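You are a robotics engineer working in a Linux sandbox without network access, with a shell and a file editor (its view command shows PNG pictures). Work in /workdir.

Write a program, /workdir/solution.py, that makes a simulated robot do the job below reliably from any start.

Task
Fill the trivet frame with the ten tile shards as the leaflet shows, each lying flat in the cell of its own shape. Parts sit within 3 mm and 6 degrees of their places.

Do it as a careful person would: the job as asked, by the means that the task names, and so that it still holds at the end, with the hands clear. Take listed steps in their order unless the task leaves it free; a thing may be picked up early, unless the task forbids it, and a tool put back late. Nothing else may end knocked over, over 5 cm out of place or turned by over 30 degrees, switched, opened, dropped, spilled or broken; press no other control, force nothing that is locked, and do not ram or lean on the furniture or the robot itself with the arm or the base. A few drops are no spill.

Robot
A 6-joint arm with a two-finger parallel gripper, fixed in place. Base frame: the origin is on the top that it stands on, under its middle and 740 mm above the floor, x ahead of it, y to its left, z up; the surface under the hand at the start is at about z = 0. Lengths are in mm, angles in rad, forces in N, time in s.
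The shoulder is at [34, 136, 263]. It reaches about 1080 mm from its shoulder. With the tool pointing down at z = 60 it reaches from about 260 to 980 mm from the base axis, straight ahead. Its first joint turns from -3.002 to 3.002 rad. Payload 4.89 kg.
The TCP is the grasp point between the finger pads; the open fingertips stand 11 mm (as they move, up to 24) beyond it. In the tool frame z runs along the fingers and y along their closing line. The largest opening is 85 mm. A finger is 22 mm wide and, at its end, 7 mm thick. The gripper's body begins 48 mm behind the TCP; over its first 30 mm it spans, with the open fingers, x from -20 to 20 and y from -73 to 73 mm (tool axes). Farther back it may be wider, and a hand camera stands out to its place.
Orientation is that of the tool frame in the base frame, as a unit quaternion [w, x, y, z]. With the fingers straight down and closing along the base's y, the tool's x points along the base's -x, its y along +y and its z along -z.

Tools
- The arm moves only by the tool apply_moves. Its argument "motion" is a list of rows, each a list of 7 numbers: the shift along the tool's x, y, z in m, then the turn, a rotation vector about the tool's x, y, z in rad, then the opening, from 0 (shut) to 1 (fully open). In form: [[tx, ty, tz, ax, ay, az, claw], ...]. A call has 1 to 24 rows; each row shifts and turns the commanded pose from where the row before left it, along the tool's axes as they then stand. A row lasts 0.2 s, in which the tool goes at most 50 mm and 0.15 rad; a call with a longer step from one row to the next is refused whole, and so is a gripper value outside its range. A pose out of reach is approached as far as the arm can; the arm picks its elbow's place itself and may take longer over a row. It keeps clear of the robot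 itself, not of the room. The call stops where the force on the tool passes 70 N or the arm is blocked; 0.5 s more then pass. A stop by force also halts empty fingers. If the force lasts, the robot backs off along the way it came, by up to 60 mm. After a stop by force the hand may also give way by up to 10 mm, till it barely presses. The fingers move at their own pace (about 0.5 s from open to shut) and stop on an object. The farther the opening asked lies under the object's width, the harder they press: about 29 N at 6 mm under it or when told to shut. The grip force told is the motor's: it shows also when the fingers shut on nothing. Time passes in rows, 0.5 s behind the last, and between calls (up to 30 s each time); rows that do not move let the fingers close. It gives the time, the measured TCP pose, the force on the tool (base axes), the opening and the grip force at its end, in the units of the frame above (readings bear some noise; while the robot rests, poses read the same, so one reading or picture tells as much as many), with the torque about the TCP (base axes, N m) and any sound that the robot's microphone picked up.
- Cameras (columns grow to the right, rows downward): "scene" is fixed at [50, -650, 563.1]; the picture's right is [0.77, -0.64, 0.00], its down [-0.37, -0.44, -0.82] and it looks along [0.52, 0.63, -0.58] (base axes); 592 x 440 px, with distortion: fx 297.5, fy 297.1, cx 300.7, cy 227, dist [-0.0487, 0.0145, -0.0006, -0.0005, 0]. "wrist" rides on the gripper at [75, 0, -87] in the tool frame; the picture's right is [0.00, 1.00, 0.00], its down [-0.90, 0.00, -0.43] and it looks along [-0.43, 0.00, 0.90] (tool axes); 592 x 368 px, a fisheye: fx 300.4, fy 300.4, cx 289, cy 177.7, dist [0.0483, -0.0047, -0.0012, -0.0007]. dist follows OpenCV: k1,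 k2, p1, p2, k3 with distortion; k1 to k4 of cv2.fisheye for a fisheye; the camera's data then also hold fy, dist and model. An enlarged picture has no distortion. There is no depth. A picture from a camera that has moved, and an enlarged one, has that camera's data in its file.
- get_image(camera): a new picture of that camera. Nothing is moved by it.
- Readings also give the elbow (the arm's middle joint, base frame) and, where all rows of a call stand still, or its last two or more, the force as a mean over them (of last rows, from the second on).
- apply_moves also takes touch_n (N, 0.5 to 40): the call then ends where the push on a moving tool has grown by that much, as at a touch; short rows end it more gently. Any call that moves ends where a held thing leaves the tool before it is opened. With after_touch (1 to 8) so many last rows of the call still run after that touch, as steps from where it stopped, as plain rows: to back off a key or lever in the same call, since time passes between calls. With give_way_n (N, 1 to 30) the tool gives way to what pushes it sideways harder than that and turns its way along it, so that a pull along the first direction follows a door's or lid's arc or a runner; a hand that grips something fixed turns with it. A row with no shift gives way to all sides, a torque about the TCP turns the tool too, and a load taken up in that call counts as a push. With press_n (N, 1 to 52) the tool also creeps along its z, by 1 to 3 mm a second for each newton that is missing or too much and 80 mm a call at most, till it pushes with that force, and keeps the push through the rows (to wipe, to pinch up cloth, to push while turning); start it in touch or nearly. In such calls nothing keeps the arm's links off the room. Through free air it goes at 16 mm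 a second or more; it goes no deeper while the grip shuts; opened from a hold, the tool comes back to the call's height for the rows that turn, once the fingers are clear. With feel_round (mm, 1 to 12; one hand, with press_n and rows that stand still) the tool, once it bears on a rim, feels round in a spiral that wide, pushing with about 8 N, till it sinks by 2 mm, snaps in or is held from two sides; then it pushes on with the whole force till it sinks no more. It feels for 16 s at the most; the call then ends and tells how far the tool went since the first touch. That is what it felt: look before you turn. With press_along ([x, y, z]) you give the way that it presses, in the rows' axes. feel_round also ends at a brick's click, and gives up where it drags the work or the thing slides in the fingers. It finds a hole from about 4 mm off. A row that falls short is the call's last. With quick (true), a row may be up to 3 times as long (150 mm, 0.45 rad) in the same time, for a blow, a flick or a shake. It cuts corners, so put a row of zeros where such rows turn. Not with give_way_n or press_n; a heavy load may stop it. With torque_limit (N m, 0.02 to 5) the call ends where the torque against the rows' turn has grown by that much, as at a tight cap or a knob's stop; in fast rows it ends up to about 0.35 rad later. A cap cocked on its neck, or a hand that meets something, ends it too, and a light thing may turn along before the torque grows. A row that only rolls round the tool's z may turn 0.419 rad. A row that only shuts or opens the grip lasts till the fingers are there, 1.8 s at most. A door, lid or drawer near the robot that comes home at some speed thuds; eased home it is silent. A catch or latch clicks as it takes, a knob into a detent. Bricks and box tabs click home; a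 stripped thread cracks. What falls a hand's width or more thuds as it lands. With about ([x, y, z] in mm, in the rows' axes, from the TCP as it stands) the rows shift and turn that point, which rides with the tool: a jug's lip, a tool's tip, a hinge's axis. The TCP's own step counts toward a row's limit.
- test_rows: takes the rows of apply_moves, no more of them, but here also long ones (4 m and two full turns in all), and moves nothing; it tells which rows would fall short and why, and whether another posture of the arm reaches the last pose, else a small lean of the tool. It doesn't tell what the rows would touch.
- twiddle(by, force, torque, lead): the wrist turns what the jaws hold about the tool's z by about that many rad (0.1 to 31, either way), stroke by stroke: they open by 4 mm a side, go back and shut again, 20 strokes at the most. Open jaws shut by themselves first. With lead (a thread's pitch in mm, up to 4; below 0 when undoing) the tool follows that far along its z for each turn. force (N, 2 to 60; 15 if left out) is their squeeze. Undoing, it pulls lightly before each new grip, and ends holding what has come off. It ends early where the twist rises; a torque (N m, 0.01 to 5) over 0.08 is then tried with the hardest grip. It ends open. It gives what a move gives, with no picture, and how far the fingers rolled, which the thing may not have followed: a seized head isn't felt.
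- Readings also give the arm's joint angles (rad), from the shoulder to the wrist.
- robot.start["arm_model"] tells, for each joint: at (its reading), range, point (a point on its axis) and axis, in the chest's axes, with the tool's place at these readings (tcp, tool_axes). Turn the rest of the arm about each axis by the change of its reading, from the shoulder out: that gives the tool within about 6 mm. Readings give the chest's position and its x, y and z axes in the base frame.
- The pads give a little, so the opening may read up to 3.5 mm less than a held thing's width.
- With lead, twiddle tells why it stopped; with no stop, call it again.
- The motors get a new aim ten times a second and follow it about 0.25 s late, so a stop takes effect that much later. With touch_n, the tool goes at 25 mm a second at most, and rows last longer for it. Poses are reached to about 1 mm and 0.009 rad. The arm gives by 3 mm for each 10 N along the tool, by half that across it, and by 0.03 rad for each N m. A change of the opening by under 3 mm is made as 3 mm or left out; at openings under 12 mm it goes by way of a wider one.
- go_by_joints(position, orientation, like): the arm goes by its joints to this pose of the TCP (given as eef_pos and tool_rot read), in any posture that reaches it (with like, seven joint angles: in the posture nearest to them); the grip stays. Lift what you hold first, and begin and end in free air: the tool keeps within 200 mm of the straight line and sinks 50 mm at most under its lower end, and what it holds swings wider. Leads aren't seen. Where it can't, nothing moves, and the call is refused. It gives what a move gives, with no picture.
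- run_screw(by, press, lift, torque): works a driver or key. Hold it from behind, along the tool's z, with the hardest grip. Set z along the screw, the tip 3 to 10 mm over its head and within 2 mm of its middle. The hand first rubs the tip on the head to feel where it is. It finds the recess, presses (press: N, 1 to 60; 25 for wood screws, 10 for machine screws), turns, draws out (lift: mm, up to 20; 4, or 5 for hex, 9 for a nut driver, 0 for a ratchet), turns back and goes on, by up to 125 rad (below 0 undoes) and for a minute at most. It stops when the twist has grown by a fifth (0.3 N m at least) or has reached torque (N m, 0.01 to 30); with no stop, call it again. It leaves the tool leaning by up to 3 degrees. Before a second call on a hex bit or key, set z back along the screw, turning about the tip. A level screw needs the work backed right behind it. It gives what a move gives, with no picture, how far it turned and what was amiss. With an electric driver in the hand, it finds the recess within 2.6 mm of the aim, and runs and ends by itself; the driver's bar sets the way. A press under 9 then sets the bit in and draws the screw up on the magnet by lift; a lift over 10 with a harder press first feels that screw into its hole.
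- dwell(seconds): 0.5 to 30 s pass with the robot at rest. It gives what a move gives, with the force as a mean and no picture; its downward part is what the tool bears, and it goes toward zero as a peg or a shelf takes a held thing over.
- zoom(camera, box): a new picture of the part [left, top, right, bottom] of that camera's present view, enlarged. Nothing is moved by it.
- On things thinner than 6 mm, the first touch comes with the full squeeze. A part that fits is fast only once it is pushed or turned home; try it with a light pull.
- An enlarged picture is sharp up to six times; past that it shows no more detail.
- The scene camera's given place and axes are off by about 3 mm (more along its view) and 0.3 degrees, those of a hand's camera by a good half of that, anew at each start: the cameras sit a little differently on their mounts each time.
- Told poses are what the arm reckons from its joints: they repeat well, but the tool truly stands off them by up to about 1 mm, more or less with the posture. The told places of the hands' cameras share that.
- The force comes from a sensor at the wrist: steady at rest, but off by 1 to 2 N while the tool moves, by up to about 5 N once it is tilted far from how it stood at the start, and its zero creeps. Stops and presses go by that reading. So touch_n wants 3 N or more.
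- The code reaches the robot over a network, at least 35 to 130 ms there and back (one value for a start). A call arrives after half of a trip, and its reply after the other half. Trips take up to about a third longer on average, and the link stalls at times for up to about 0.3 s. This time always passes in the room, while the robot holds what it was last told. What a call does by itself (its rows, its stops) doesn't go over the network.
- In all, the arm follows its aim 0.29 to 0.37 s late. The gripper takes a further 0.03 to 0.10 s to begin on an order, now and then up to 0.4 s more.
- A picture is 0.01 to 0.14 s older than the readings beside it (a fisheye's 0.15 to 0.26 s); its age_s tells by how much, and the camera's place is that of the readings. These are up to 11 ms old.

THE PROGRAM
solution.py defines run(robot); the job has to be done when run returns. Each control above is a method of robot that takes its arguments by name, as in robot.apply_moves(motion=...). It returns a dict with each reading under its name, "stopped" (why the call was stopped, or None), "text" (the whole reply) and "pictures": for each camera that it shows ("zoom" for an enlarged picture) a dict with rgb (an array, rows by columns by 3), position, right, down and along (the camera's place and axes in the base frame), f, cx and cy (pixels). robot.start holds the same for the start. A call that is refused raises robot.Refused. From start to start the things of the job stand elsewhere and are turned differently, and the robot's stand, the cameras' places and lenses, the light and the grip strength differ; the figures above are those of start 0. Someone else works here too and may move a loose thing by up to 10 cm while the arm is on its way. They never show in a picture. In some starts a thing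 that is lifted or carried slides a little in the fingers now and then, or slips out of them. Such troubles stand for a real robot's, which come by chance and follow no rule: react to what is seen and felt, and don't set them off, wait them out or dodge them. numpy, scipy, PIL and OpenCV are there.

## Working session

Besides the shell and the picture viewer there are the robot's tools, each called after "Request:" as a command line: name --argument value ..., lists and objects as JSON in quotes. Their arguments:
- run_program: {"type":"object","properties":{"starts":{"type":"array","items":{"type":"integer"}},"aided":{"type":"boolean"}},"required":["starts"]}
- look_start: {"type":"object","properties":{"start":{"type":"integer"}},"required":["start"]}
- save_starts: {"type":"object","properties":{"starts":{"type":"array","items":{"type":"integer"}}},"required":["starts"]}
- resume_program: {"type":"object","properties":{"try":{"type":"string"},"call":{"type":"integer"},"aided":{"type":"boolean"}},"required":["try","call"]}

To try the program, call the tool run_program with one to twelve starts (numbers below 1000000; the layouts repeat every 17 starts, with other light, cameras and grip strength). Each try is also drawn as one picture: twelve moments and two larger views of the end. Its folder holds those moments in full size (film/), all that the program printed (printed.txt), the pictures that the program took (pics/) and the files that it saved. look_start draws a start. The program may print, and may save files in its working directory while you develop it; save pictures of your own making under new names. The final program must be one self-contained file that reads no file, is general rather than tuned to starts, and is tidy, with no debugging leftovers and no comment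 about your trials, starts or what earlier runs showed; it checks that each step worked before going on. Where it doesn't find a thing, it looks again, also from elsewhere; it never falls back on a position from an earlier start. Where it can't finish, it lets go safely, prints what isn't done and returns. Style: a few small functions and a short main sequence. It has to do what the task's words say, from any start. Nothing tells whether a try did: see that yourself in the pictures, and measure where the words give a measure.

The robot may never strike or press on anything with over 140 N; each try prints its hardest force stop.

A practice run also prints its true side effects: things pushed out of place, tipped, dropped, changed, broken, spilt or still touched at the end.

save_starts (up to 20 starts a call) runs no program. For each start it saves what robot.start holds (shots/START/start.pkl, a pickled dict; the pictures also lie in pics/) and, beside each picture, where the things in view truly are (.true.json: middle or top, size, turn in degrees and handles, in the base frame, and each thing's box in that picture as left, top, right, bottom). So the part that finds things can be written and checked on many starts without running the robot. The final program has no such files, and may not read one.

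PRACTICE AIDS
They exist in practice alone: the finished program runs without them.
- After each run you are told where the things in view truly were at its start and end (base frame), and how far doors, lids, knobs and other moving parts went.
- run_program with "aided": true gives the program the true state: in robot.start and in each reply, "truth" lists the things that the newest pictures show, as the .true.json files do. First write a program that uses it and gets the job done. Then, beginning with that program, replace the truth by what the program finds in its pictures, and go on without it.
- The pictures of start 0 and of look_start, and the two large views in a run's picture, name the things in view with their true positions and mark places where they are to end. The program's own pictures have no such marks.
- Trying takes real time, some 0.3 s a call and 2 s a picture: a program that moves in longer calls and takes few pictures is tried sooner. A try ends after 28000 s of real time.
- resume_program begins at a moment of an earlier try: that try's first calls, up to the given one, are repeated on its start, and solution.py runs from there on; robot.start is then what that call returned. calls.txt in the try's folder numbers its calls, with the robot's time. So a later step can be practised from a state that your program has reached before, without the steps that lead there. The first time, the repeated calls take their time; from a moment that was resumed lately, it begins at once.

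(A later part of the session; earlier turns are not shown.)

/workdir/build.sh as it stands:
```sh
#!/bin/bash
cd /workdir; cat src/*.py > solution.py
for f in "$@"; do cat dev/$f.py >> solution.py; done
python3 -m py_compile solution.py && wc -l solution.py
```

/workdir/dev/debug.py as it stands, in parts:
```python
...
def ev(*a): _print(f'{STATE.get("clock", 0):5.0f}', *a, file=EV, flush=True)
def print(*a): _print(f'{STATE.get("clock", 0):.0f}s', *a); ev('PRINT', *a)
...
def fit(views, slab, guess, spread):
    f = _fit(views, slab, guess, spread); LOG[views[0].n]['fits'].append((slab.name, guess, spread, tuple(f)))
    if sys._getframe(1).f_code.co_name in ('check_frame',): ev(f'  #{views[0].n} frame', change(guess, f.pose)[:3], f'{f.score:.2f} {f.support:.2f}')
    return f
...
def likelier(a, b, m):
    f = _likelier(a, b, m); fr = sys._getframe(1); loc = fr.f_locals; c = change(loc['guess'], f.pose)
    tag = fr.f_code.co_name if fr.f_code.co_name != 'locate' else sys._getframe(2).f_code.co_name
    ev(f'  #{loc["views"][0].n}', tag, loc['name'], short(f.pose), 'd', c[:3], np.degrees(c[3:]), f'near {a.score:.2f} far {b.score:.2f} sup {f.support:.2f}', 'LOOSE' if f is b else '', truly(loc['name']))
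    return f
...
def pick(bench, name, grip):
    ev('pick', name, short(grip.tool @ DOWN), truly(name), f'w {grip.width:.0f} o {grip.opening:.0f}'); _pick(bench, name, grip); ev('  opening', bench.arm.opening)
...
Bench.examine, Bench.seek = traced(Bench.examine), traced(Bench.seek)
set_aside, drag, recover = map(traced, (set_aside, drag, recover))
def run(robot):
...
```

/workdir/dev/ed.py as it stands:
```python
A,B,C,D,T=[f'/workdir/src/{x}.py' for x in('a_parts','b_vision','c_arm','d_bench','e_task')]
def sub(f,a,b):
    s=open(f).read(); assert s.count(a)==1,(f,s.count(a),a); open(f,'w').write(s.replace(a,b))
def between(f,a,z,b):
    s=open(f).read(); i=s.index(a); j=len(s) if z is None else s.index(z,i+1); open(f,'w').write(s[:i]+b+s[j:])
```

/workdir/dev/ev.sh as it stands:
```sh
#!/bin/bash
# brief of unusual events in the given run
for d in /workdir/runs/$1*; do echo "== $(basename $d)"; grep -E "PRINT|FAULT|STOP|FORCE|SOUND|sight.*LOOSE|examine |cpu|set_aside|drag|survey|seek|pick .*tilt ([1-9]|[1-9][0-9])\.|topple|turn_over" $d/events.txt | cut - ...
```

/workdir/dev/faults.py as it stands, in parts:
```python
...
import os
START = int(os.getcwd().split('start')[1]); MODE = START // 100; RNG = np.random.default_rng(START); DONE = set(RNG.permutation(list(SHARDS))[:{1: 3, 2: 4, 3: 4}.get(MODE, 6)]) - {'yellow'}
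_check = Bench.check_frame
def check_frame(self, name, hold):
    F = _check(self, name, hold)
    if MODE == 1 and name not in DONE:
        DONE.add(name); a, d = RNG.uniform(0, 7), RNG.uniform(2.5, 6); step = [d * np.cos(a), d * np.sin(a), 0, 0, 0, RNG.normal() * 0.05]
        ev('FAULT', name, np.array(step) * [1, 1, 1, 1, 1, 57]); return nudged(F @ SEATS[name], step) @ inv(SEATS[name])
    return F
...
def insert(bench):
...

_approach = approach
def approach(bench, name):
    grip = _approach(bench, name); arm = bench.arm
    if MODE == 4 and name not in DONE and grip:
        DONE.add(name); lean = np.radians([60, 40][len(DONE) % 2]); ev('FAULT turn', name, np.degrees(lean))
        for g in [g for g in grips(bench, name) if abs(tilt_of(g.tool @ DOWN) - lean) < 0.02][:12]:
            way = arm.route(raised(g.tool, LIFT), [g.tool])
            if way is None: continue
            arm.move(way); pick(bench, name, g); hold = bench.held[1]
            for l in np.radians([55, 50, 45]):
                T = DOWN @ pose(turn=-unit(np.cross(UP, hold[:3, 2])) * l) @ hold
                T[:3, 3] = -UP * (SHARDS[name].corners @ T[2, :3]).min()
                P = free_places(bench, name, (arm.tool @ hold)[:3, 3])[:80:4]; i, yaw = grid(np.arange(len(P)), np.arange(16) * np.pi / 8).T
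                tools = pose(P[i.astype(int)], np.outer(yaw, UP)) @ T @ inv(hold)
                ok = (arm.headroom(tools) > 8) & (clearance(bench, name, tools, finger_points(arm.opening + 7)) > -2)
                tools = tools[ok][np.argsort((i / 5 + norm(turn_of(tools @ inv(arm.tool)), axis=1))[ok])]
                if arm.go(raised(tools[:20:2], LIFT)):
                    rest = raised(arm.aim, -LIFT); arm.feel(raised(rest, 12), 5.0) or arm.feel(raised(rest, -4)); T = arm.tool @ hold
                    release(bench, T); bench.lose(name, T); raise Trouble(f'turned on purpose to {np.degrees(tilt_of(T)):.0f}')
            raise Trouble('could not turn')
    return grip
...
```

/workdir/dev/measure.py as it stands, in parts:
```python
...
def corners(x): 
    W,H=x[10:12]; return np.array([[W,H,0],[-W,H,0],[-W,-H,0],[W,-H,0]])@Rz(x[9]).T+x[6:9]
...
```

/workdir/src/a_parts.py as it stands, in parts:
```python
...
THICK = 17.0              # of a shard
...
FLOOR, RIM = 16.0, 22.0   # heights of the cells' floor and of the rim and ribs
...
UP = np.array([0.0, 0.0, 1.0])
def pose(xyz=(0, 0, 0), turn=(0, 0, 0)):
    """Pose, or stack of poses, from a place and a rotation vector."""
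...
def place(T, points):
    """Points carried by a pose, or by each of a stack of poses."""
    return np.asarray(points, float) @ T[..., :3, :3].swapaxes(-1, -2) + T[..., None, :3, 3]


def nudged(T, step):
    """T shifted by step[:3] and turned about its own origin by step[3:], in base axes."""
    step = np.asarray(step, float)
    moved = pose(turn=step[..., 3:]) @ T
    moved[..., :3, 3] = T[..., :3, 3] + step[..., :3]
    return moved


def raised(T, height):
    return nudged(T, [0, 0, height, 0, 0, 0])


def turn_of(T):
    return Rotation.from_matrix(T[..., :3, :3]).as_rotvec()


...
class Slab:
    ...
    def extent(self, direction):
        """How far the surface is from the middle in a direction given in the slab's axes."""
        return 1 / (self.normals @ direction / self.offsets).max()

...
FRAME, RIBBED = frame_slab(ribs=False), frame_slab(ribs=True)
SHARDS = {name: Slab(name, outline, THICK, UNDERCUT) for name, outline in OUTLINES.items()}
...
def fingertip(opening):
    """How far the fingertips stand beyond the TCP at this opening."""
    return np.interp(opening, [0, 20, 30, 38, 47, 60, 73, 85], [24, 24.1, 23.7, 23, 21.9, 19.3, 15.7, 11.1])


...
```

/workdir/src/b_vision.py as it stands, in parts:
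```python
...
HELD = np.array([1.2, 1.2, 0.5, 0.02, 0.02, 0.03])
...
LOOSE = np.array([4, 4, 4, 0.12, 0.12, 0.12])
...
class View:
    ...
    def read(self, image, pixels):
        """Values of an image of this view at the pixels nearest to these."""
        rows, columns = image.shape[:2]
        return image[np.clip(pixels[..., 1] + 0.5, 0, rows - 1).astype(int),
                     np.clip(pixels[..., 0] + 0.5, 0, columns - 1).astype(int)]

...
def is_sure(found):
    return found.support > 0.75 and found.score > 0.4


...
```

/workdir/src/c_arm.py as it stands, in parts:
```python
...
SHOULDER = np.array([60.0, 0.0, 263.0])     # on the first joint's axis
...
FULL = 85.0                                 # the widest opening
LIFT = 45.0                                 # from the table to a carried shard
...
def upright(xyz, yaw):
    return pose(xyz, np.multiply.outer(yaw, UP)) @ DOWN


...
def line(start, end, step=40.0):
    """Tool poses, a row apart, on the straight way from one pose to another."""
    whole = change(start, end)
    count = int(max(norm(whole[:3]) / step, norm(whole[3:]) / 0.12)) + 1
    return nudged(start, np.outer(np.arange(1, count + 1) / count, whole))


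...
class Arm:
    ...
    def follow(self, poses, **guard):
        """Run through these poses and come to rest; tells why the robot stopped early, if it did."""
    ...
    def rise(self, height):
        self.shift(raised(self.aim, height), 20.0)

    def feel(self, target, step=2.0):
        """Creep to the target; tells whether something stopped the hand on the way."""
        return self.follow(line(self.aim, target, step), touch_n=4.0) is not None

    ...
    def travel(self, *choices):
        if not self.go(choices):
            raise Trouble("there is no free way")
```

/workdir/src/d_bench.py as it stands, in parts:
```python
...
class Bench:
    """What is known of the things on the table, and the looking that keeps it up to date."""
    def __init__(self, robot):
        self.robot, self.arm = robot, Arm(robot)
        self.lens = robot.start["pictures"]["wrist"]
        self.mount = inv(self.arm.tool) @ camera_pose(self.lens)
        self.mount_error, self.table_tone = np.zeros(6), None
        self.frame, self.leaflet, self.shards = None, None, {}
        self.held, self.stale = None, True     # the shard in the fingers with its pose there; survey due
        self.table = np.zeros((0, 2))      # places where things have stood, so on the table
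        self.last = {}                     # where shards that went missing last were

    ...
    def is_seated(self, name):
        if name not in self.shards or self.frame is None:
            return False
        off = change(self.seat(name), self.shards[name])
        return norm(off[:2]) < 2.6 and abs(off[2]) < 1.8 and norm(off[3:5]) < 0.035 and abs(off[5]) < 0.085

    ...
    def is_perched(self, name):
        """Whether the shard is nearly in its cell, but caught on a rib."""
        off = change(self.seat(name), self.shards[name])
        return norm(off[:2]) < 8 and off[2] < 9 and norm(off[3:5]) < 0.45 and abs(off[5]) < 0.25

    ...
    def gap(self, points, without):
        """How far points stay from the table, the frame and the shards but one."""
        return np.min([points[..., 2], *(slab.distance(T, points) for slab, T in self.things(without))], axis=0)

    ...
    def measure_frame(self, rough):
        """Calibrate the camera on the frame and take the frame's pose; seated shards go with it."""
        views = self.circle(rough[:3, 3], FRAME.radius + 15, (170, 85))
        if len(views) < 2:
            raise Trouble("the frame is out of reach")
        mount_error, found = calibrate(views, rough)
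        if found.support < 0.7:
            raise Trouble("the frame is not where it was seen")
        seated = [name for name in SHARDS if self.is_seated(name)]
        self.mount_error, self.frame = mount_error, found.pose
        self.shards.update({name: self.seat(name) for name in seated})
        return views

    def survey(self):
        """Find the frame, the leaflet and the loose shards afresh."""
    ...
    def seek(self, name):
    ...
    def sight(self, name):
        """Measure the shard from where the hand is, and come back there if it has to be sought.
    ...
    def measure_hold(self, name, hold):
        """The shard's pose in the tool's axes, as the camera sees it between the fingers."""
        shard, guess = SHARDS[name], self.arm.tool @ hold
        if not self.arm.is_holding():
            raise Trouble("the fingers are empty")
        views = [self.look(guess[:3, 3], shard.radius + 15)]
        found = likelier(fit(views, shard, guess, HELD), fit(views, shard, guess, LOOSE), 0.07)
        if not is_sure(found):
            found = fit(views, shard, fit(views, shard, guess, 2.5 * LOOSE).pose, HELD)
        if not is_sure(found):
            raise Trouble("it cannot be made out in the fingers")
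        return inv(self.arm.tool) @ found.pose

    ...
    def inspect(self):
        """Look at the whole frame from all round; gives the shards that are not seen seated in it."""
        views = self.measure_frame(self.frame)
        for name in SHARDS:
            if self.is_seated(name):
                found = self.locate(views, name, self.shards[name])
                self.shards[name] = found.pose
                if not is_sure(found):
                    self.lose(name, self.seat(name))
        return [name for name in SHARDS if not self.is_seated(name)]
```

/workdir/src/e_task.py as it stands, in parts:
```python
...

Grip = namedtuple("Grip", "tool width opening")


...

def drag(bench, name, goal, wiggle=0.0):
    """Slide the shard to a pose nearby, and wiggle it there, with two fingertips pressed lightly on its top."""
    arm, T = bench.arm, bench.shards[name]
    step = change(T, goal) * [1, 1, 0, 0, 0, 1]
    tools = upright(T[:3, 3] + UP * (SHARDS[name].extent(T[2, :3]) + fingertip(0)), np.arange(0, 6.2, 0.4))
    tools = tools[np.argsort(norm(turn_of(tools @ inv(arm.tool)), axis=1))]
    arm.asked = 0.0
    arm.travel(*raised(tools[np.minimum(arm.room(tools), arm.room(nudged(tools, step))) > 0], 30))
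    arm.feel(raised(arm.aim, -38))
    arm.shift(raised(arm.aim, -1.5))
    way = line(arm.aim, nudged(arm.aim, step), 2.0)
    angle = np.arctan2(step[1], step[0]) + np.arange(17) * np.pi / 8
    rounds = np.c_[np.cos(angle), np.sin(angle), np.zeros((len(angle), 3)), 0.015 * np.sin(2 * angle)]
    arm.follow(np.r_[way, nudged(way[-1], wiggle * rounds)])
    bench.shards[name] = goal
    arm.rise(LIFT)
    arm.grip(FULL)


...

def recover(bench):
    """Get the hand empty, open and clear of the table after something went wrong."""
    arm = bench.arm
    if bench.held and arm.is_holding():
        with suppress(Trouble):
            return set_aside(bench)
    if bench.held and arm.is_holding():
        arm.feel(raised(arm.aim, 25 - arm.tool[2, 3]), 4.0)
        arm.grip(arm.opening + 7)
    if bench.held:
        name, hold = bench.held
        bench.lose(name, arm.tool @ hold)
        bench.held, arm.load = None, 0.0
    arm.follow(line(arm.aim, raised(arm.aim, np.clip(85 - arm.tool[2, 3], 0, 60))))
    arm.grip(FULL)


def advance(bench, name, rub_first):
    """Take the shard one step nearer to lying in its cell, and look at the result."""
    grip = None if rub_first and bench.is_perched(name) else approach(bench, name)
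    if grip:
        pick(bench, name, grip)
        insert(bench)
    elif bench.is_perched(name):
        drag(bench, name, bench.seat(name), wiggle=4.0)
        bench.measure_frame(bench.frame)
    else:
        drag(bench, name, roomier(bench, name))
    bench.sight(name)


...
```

```bash
cd /workdir && python3 - <<'E'
exec(open('dev/ed.py').read())
between(T,'def drag(','def recover(','''def stroke(arm, tips, step, press):
    """Lower the shut fingertips to the handiest of these poses and move them sideways by a step.

    Where they touch something on the way down, they first go on by press, which may be negative.
    """
    tools, step = raised(tips, fingertip(0)), np.r_[step, 0, 0, 0]
    tools = tools[np.argsort(norm(turn_of(tools @ inv(arm.tool)), axis=1))]
    arm.asked = 0.0
    arm.travel(*raised(tools[np.minimum(arm.room(tools), arm.room(nudged(tools, step))) > 0], 35))
    if arm.feel(raised(arm.aim, -35), 3.0):
        arm.rise(-press)
    arm.follow(line(arm.aim, nudged(arm.aim, step), 2.0), touch_n=12.0)
    arm.rise(LIFT)


def push_in(bench, name):
    """Push a perched shard by each side that overhangs its cell, and so stands above its neighbours."""
    shard, seat = SHARDS[name], bench.seat(name)
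    tops, feet = np.split(place(bench.shards[name], shard.corners), 2)
    offsets, quarters = feet - place(seat, shard.corners[4:]), np.arange(4)
    for side, out in enumerate(shard.normals[:4] @ seat[:3, :3].T):
        ends = [side, (side + 1) % 4]
        overhang = offsets[ends] @ out
        if overhang.max() > 1.2 and tops[ends, 2].max() > FLOOR + THICK + 2.5:
            share = (overhang.clip(0) + 1) / (overhang.clip(0) + 1).sum()
            point = share @ (0.75 * tops[ends] + 0.25 * feet[ends]) * [1, 1, 0] + UP * (FLOOR + THICK + 1.5)
            starts = point + np.outer(4 + np.where(quarters % 2, 7, 11), out)
            tips = upright(starts, np.arctan2(out[1], out[0]) + quarters * np.pi / 2)
            stroke(bench.arm, tips, -out * (4 + share @ overhang + 0.5), press=-2.0)
    bench.shards[name] = seat
    bench.arm.grip(FULL)
    bench.measure_frame(bench.frame)


def make_room(bench, name):
    """Slide a shard that cannot be gripped, by its top, in the direction in which it gains the most room."""
    shard, T = SHARDS[name], bench.shards[name]
    edges = place(T, shard.marks[:, :3]) * [1, 1, 0] + UP * THICK
    ways = place(pose(turn=np.outer(np.arange(24) * np.pi / 12, UP)), [(30, 0, 0)])
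    room = sum(bench.gap(edges + ways * share, name).min(1) for share in (0.2, 0.5, 1))
    ends = T[:3, 3] + ways[:, 0]
    room += 0.2 * bench.arm.obstacles.query(ends)[0].clip(0, 150)
    room -= 0.1 * abs(norm((ends - SHOULDER)[:, :2], axis=1) - 600)
    tips = upright(T[:3, 3] + UP * (shard.extent(T[2, :3]) - 6), np.arange(0, 6.2, 0.4))
    stroke(bench.arm, tips, ways[np.argmax(room), 0], press=1.5)
    bench.shards[name] = pose(ways[np.argmax(room), 0]) @ T
    bench.arm.grip(FULL)


''')
between(T,'def advance(',None,'''def advance(bench, name, regrip):
    """Take the shard one step nearer to lying in its cell, and look at the result."""
    grip = approach(bench, name) if regrip or not bench.is_perched(name) else None
    if grip:
        pick(bench, name, grip)
        insert(bench)
    elif bench.is_perched(name):
        push_in(bench, name)
    else:
        make_room(bench, name)
    bench.sight(name)


@contextmanager
def attempt(bench, what):
    """Run a step; if it goes wrong, say so and make the hand ready for the next."""
    try:
        yield
    except (Trouble, bench.robot.Refused) as trouble:
        print(f"{what}: {trouble}")
        bench.troubles += 1
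        recover(bench)


def install(bench, name):
    """Work at one shard until it is seen seated in its cell."""
    for turn in range(TRIES):
        if bench.is_seated(name) or bench.troubles > PATIENCE:
            return
        with attempt(bench, f"{name} shard"):
            if bench.stale:
                bench.survey()
            if name not in bench.shards:
                bench.seek(name)
            if not bench.is_seated(name):
                advance(bench, name, regrip=turn % 4 == 3)


def run(robot):
    bench, amiss = Bench(robot), list(SHARDS)
    for _ in range(ROUNDS):
        for name in amiss:
            install(bench, name)
        with attempt(bench, "last check"):
            amiss = bench.inspect()
        if not amiss:
            break
    print(f"Not done: {', '.join(amiss)}" if amiss else "All ten shards lie in their cells.")
''')
sub(T,'''
Grip = namedtuple''','''TRIES, ROUNDS, PATIENCE = 8, 3, 40     # at one shard; through all that are amiss; troubles in all

Grip = namedtuple''')
sub(D,'''        self.held, self.stale = None, True     # the shard in the fingers with its pose there; survey due
''','''        self.held = None                   # the shard in the fingers, with its pose there
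        self.stale, self.troubles = True, 0      # whether a survey is due; steps that went wrong
''')
sub(D,'''        views = self.measure_frame(self.frame)
        for name in SHARDS:''','''        if self.stale:
            self.survey()
        views = self.measure_frame(self.frame)
        for name in SHARDS:''')
sub(D,'''        if found.support < 0.7:
            raise''','''        if found.support < 0.7:
            self.stale = True
            raise''')
sub(D,'''            found = fit(views, shard, fit(views, shard, guess, 2.5 * LOOSE).pose, HELD)
        if not is_sure(found):
            raise''','''            found = likelier(found, fit(views, shard, fit(views, shard, guess, 2.5 * LOOSE).pose, HELD), 0.07)
        if found.support < 0.68:
            raise''')
s=open('dev/debug.py').read()
s=s.replace("set_aside, drag, recover = map(traced, (set_aside, drag, recover))","""set_aside, push_in, make_room, recover = map(traced, (set_aside, push_in, make_room, recover))
_stroke = stroke
def stroke(arm, tips, step, press): ev('stroke', tips[0, :3, 3], step); _stroke(arm, tips, step, press)""")
open('dev/debug.py','w').write(s)
s=open('dev/faults.py').read()
s=s.replace("{1: 3, 2: 4, 3: 4}","{1: 1, 2: 4, 3: 4}").replace("RNG.uniform(2.5, 6)","RNG.uniform(3.5, 6.5)")
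s=s.replace("_approach = approach\n","""_approach = approach
MOVED = set()
def shove(bench, name):
    # push the frame by its rim, or drag a shard against the frame's side
    arm = bench.arm
    if name == 'frame':
        a = RNG.uniform(0, 7); d = np.array([np.cos(a), np.sin(a), 0]); F = bench.frame
        tips = upright(F[:3, 3] * [1, 1, 0] - d * (FRAME.extent(-d @ F[:3, :3]) + 22) + UP * 8, np.arange(0, 6.2, 0.4))
        _stroke(arm, tips, d * RNG.uniform(30, 60), -2); arm.grip(FULL); ev('FAULT frame pushed')
""").replace("def approach(bench, name):\n    grip","""def approach(bench, name):
    if MODE == 5 and name in ('green', 'grey') and name not in MOVED: MOVED.add(name); shove(bench, 'frame')
    if MODE == 5 and name in ('white', 'black', 'orange') and name not in MOVED: MOVED.add(name); _approach(bench, name); return None
    grip""")
open('dev/faults.py','w').write(s)
E
sed -i 's/|drag|/|push_in|make_room|/' dev/ev.sh; ./build.sh debug faults
```

```text
1449 solution.py
```

```bash
cd /workdir && ls && wc -l solution.py src/*.py && cat build.sh
```

```text
__pycache__
build.sh
dev
pics
runs
shots
solution.py
src
start0
view
  1449 solution.py
   212 src/a_parts.py
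   338 src/b_vision.py
   209 src/c_arm.py
   264 src/d_bench.py
   300 src/e_task.py
  2772 total
#!/bin/bash
cd /workdir; cat src/*.py > solution.py
for f in "$@"; do cat dev/$f.py >> solution.py; done
python3 -m py_compile solution.py && wc -l solution.py
```

```bash
cd /workdir && cat src/e_task.py
```

```text
# ---------------------------------------------------------------- handling the shards

PINCH = 5.5       # how far down a shard's sides the fingertips reach
SQUEEZE = 9.0     # how far under a shard's width the fingers are told to close
HOVER = 27.0      # from a cell's floor to the shard that is about to go in
TRIES, ROUNDS, PATIENCE = 8, 3, 40     # at one shard; through all that are amiss; troubles in all

Grip = namedtuple("Grip", "tool width opening")


def finger_points(opening):
    y, z = opening / 2, fingertip(opening)
    tips = grid([-11, -4, 4, 11], [y, y + 7, -y, -y - 7], [z])
    return np.r_[tips, grid([-11, 11], [y + 12, -y - 12], [z - 12, z - 30])]


def clearance(bench, name, tools, fingers):
    """For each tool pose, how far the arm and these points of its fingers stay from all but one shard."""
    middles, radii, *_ = posture(tools)
    return np.minimum(bench.gap(place(tools, fingers), name).min(1), (bench.gap(middles, name) - radii)[:, 2:].min(1))


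def pinches(shard, T):
    """Poses of the fingertips, on the shard's upper side, that close on two opposite faces; with width and wedge.

    The pads sit toward the narrow end, so that their far edges bear in line with the shard's middle.
    """
    on_edge = abs(T[2, 2]) < 0.6
    top = unit(T[2, :3] * ([1, 1, 0] if on_edge else UP))
    for pair in [[8, 9]] if on_edge else [[0, 2], [1, 3]]:
        a, b = shard.normals[pair]
        across = unit(a - b)
        near, far = shard.offsets[pair] / [a @ across, b @ across]
        middle = across * (near + far) / 2 + 8 * unit(a + b) + top * shard.extent(top)
        for y in (across, -across) if near - far < 72 else ():
            yield np.r_[np.c_[np.cross(top, y), y, -top, middle], [[0, 0, 0, 1]]], near - far, norm(a + b)


def fits_cell(bench, name, hold):
    """Whether a shard held like this can be let into its cell before the fingers meet its neighbours."""
    depth = THICK / 2 - place(inv(hold), finger_points(bench.arm.opening))[:, 2].min()
    return depth < PINCH + 2.5 and bench.arm.headroom(bench.seat(name) @ inv([hold]))[0] > 0


def grips(bench, name):
    """Grips that reach the shard and keep clear of other things, the best first.

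    An upright, shallow one takes it straight to its cell; the others only fetch it to a better place.
    A shard that lies face down is taken with as much lean as can be, so that the hand can turn it over.
    """
    arm, T, found = bench.arm, bench.shards[name], []
    slide, pitch, roll, yaw = grid([0, -8, 8], np.radians(np.arange(-60, 61, 10)), [0, -0.12, 0.12],
                                   [0, -0.26, 0.26, -0.52, 0.52]).T
    leaning = (pitch != 0) | (roll != 0) | (yaw != 0)
    depth = np.minimum(PINCH + 3 * leaning, THICK - 2 - 11 * np.sin(abs(pitch)))
    variants = pose(np.c_[slide, 0 * slide, depth], np.outer(yaw, UP)) @ pose(turn=np.c_[roll, pitch, 0 * roll])
    for pinch, width, wedge in pinches(SHARDS[name], T):
        holds = pinch @ variants @ pose([0, 0, -fingertip(width)])
        tools, openings = T @ holds, np.minimum(width + 12 + 55 * abs(yaw), FULL)
        fingers = np.array([np.r_[finger_points(width), finger_points(opening)] for opening in openings])
        gap, room = clearance(bench, name, tools, fingers), arm.headroom(tools)
        direct = ~leaning & (arm.headroom(bench.seat(name) @ holds) > 8)
        cost = (width / 12 + 4 * wedge + 6 * ~direct + abs(slide) / 4 + (3 if T[2, 2] > -0.6 else -20) * abs(pitch)
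                + 20 * abs(roll) + 6 * abs(yaw) + (4 - gap).clip(0) + (15 - room).clip(0) / 5
                + 0.2 * abs(posture(tools)[2] - posture(arm.tool[None])[2]))
        found += [(cost[i], Grip(tools[i], width, openings[i])) for i in np.flatnonzero((gap > 1) & (room > 0))]
    return [grip for _, grip in sorted(found, key=lambda item: item[0])]


def approach(bench, name):
    """Bring the hand over the shard until a fresh look agrees with the grip; None if there is no grip."""
    arm = bench.arm
    arm.asked = FULL
    for looks in range(6):
        choices, way = grips(bench, name), None
        for grip in choices[:4] + choices[4::max(1, len(choices) // 25)]:
            way = arm.route(raised(grip.tool, LIFT), [grip.tool])
            if way is not None:
                break
        if way is None and looks:
            return None
        if way is None:
            bench.hover_over(bench.shards[name][:3, 3])
        elif looks and (abs(change(arm.tool, way[-1])) < [12, 12, 12, 0.3, 0.3, 0.3]).all():
            return grip
        else:
            arm.move(way)
        bench.sight(name)
    raise Trouble("it keeps moving")


def pick(bench, name, grip):
    """Grip and lift the shard; gives its pose in the tool's axes."""
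    arm = bench.arm
    arm.asked = grip.opening
    arm.shift(raised(grip.tool, 14))
    if arm.feel(grip.tool, 4.0) and arm.tool[2, 3] > grip.tool[2, 3] + 1.5:
        raise Trouble("the fingers met something")
    hold = inv(arm.tool) @ bench.shards[name]
    arm.grip(grip.width - SQUEEZE)
    if not arm.is_holding() or arm.opening > grip.opening - 4:
        arm.grip(grip.opening)
        raise Trouble("the fingers did not close on it")
    bench.held, arm.load = (name, hold), SHARDS[name].radius
    arm.rise(LIFT)
    bench.held = name, bench.measure_hold(name, hold)


def release(bench, rest):
    """Let the held shard go, expecting it to come to rest at a pose, and draw the hand back and up."""
    arm = bench.arm
    arm.grip(arm.opening + 7)
    bench.shards[bench.held[0]], bench.held, arm.load = rest, None, 0.0
    arm.shift(arm.aim @ pose(-16 * UP), 20.0)
    arm.rise(LIFT - 16)
    arm.grip(FULL)


def free_places(bench, name, start):
    """Places on the table, the handiest first, where the shard lies clear of all and within easy reach."""
    radius, hull = SHARDS[name].radius, cv2.convexHull(np.float32(bench.table))
    low, high = bench.table.min(0), bench.table.max(0)
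    points = grid(np.arange(low[0], high[0], 20), np.arange(low[1], high[1], 20), [0])
    points = points[[cv2.pointPolygonTest(hull, tuple(point[:2]), True) > 5 for point in points]]
    clear = np.min([slab.distance(T, points) for slab, T in bench.things(name)], axis=0) - radius
    clear = np.minimum(clear, bench.arm.obstacles.query(points)[0] - radius - 60)
    from_frame, reach = FRAME.distance(bench.frame, points) - radius, norm(points[:, :2] - SHOULDER[:2], axis=1)
    cost = (norm(points - start, axis=1) + 0.4 * from_frame + 8 * (30 - clear).clip(0)
            + 4 * (abs(reach - 600) - 230).clip(0) + 4 * bench.stale * (110 - from_frame).clip(0))
    return points[clear > 5][np.argsort(cost[clear > 5])]


def handiness(bench, name, rests):
    """For each pose of the shard, the room there is for taking it from there straight to its cell."""
    holds = [pinch @ pose([0, 0, PINCH - fingertip(width)]) for pinch, width, _ in pinches(SHARDS[name], pose())]
    placing = bench.arm.headroom(bench.seat(name) @ holds)
    return np.max([bench.arm.headroom(rests @ hold).clip(0, room) for hold, room in zip(holds, placing)], axis=0)


def layings(bench, lean):
    """Tool poses, the best first, that put the held shard on the table as nearly face up as a lean allows."""
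    arm, (name, hold) = bench.arm, bench.held
    T = DOWN @ pose(turn=unit(np.cross(UP, hold[:3, 2])) * min(lean, tilt_of(DOWN @ hold))) @ hold
    T[:3, 3] = -UP * (SHARDS[name].corners @ T[2, :3]).min()
    places = free_places(bench, name, (arm.tool @ hold)[:3, 3])[:80:4]
    place_index, yaw = grid(np.arange(len(places)), np.arange(16) * np.pi / 8).T
    rests = pose(places[place_index.astype(int)], np.outer(yaw, UP)) @ T
    tools = rests @ inv(hold)
    usable = (arm.headroom(tools) > 8) & (clearance(bench, name, tools, finger_points(arm.opening + 7)) > -2)
    cost = (place_index / 5 + norm(turn_of(tools @ inv(arm.tool)), axis=1)
            - handiness(bench, name, rests).clip(0, 20) / 3)
    return tools[usable][np.argsort(cost[usable])]


def set_aside(bench):
    """Lay the held shard on a free part of the table; one that is still askew tips over as it is let go."""
    arm, (name, hold) = bench.arm, bench.held
    if not any(arm.go(raised(layings(bench, lean)[:20:2], LIFT)) for lean in np.radians([60, 50, 40, 30])):
        raise Trouble("there is no room to put it down")
    rest = raised(arm.aim, -LIFT)
    arm.feel(raised(rest, 12), 5.0) or arm.feel(raised(rest, -4))
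    release(bench, SHARDS[name].laid(arm.tool @ hold))


def insert(bench):
    """Carry the held shard over its cell, measure both there, and let it in by touch."""
    arm, (name, hold) = bench.arm, bench.held
    for _ in range(4):
        if not fits_cell(bench, name, hold):
            break
        arm.travel(raised(bench.seat(name) @ inv(hold), HOVER))
        frame = bench.check_frame(name, hold)
        before, hold = hold, bench.measure_hold(name, hold)
        bench.held, slid = (name, hold), change(before, hold)
        if norm(slid[:3]) > 4 or norm(slid[3:]) > 0.08:
            continue
        target = frame @ SEATS[name] @ inv(hold)
        arm.shift(raised(target, 21))
        arm.feel(raised(target, 11), 4.0) or arm.feel(raised(target, -2))
        if arm.tool[2, 3] < target[2, 3] + PINCH + 3:
            return release(bench, bench.seat(name))
        arm.shift(raised(target, HOVER))
    set_aside(bench)


def stroke(arm, tips, step, press):
    """Lower the shut fingertips to the handiest of these poses and move them sideways by a step.

    Where they touch something on the way down, they first go on by press, which may be negative.
    """
    tools, step = raised(tips, fingertip(0)), np.r_[step, 0, 0, 0]
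    tools = tools[np.argsort(norm(turn_of(tools @ inv(arm.tool)), axis=1))]
    arm.asked = 0.0
    arm.travel(*raised(tools[np.minimum(arm.room(tools), arm.room(nudged(tools, step))) > 0], 35))
    if arm.feel(raised(arm.aim, -35), 3.0):
        arm.rise(-press)
    arm.follow(line(arm.aim, nudged(arm.aim, step), 2.0), touch_n=12.0)
    arm.rise(LIFT)


def push_in(bench, name):
    """Push a perched shard by each side that overhangs its cell, and so stands above its neighbours."""
    shard, seat = SHARDS[name], bench.seat(name)
    tops, feet = np.split(place(bench.shards[name], shard.corners), 2)
    offsets, quarters = feet - place(seat, shard.corners[4:]), np.arange(4)
    for side, out in enumerate(shard.normals[:4] @ seat[:3, :3].T):
        ends = [side, (side + 1) % 4]
        overhang = offsets[ends] @ out
        if overhang.max() > 1.2 and tops[ends, 2].max() > FLOOR + THICK + 2.5:
            share = (overhang.clip(0) + 1) / (overhang.clip(0) + 1).sum()
            point = share @ (0.75 * tops[ends] + 0.25 * feet[ends]) * [1, 1, 0] + UP * (FLOOR + THICK + 1.5)
            starts = point + np.outer(4 + np.where(quarters % 2, 7, 11), out)
            tips = upright(starts, np.arctan2(out[1], out[0]) + quarters * np.pi / 2)
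            stroke(bench.arm, tips, -out * (4 + share @ overhang + 0.5), press=-2.0)
    bench.shards[name] = seat
    bench.arm.grip(FULL)
    bench.measure_frame(bench.frame)


def make_room(bench, name):
    """Slide a shard that cannot be gripped, by its top, in the direction in which it gains the most room."""
    shard, T = SHARDS[name], bench.shards[name]
    edges = place(T, shard.marks[:, :3]) * [1, 1, 0] + UP * THICK
    ways = place(pose(turn=np.outer(np.arange(24) * np.pi / 12, UP)), [(30, 0, 0)])
    room = sum(bench.gap(edges + ways * share, name).min(1) for share in (0.2, 0.5, 1))
    ends = T[:3, 3] + ways[:, 0]
    room += 0.2 * bench.arm.obstacles.query(ends)[0].clip(0, 150)
    room -= 0.1 * abs(norm((ends - SHOULDER)[:, :2], axis=1) - 600)
    tips = upright(T[:3, 3] + UP * (shard.extent(T[2, :3]) - 6), np.arange(0, 6.2, 0.4))
    stroke(bench.arm, tips, ways[np.argmax(room), 0], press=1.5)
    bench.shards[name] = pose(ways[np.argmax(room), 0]) @ T
    bench.arm.grip(FULL)


def recover(bench):
    """Get the hand empty, open and clear of the table after something went wrong."""
    arm = bench.arm
    if bench.held and arm.is_holding():
        with suppress(Trouble):
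            return set_aside(bench)
    if bench.held and arm.is_holding():
        arm.feel(raised(arm.aim, 25 - arm.tool[2, 3]), 4.0)
        arm.grip(arm.opening + 7)
    if bench.held:
        name, hold = bench.held
        bench.lose(name, arm.tool @ hold)
        bench.held, arm.load = None, 0.0
    arm.follow(line(arm.aim, raised(arm.aim, np.clip(85 - arm.tool[2, 3], 0, 60))))
    arm.grip(FULL)


def advance(bench, name, regrip):
    """Take the shard one step nearer to lying in its cell, and look at the result."""
    grip = approach(bench, name) if regrip or not bench.is_perched(name) else None
    if grip:
        pick(bench, name, grip)
        insert(bench)
    elif bench.is_perched(name):
        push_in(bench, name)
    else:
        make_room(bench, name)
    bench.sight(name)


@contextmanager
def attempt(bench, what):
    """Run a step; if it goes wrong, say so and make the hand ready for the next."""
    try:
        yield
    except (Trouble, bench.robot.Refused) as trouble:
        print(f"{what}: {trouble}")
        bench.troubles += 1
        recover(bench)


def install(bench, name):
    """Work at one shard until it is seen seated in its cell."""
    for turn in range(TRIES):
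        if bench.is_seated(name) or bench.troubles > PATIENCE:
            return
        with attempt(bench, f"{name} shard"):
            if bench.stale:
                bench.survey()
            if name not in bench.shards:
                bench.seek(name)
            if not bench.is_seated(name):
                advance(bench, name, regrip=turn % 4 == 3)


def run(robot):
    bench, amiss = Bench(robot), list(SHARDS)
    for _ in range(ROUNDS):
        for name in amiss:
            install(bench, name)
        with attempt(bench, "last check"):
            amiss = bench.inspect()
        if not amiss:
            break
    print(f"Not done: {', '.join(amiss)}" if amiss else "All ten shards lie in their cells.")
```

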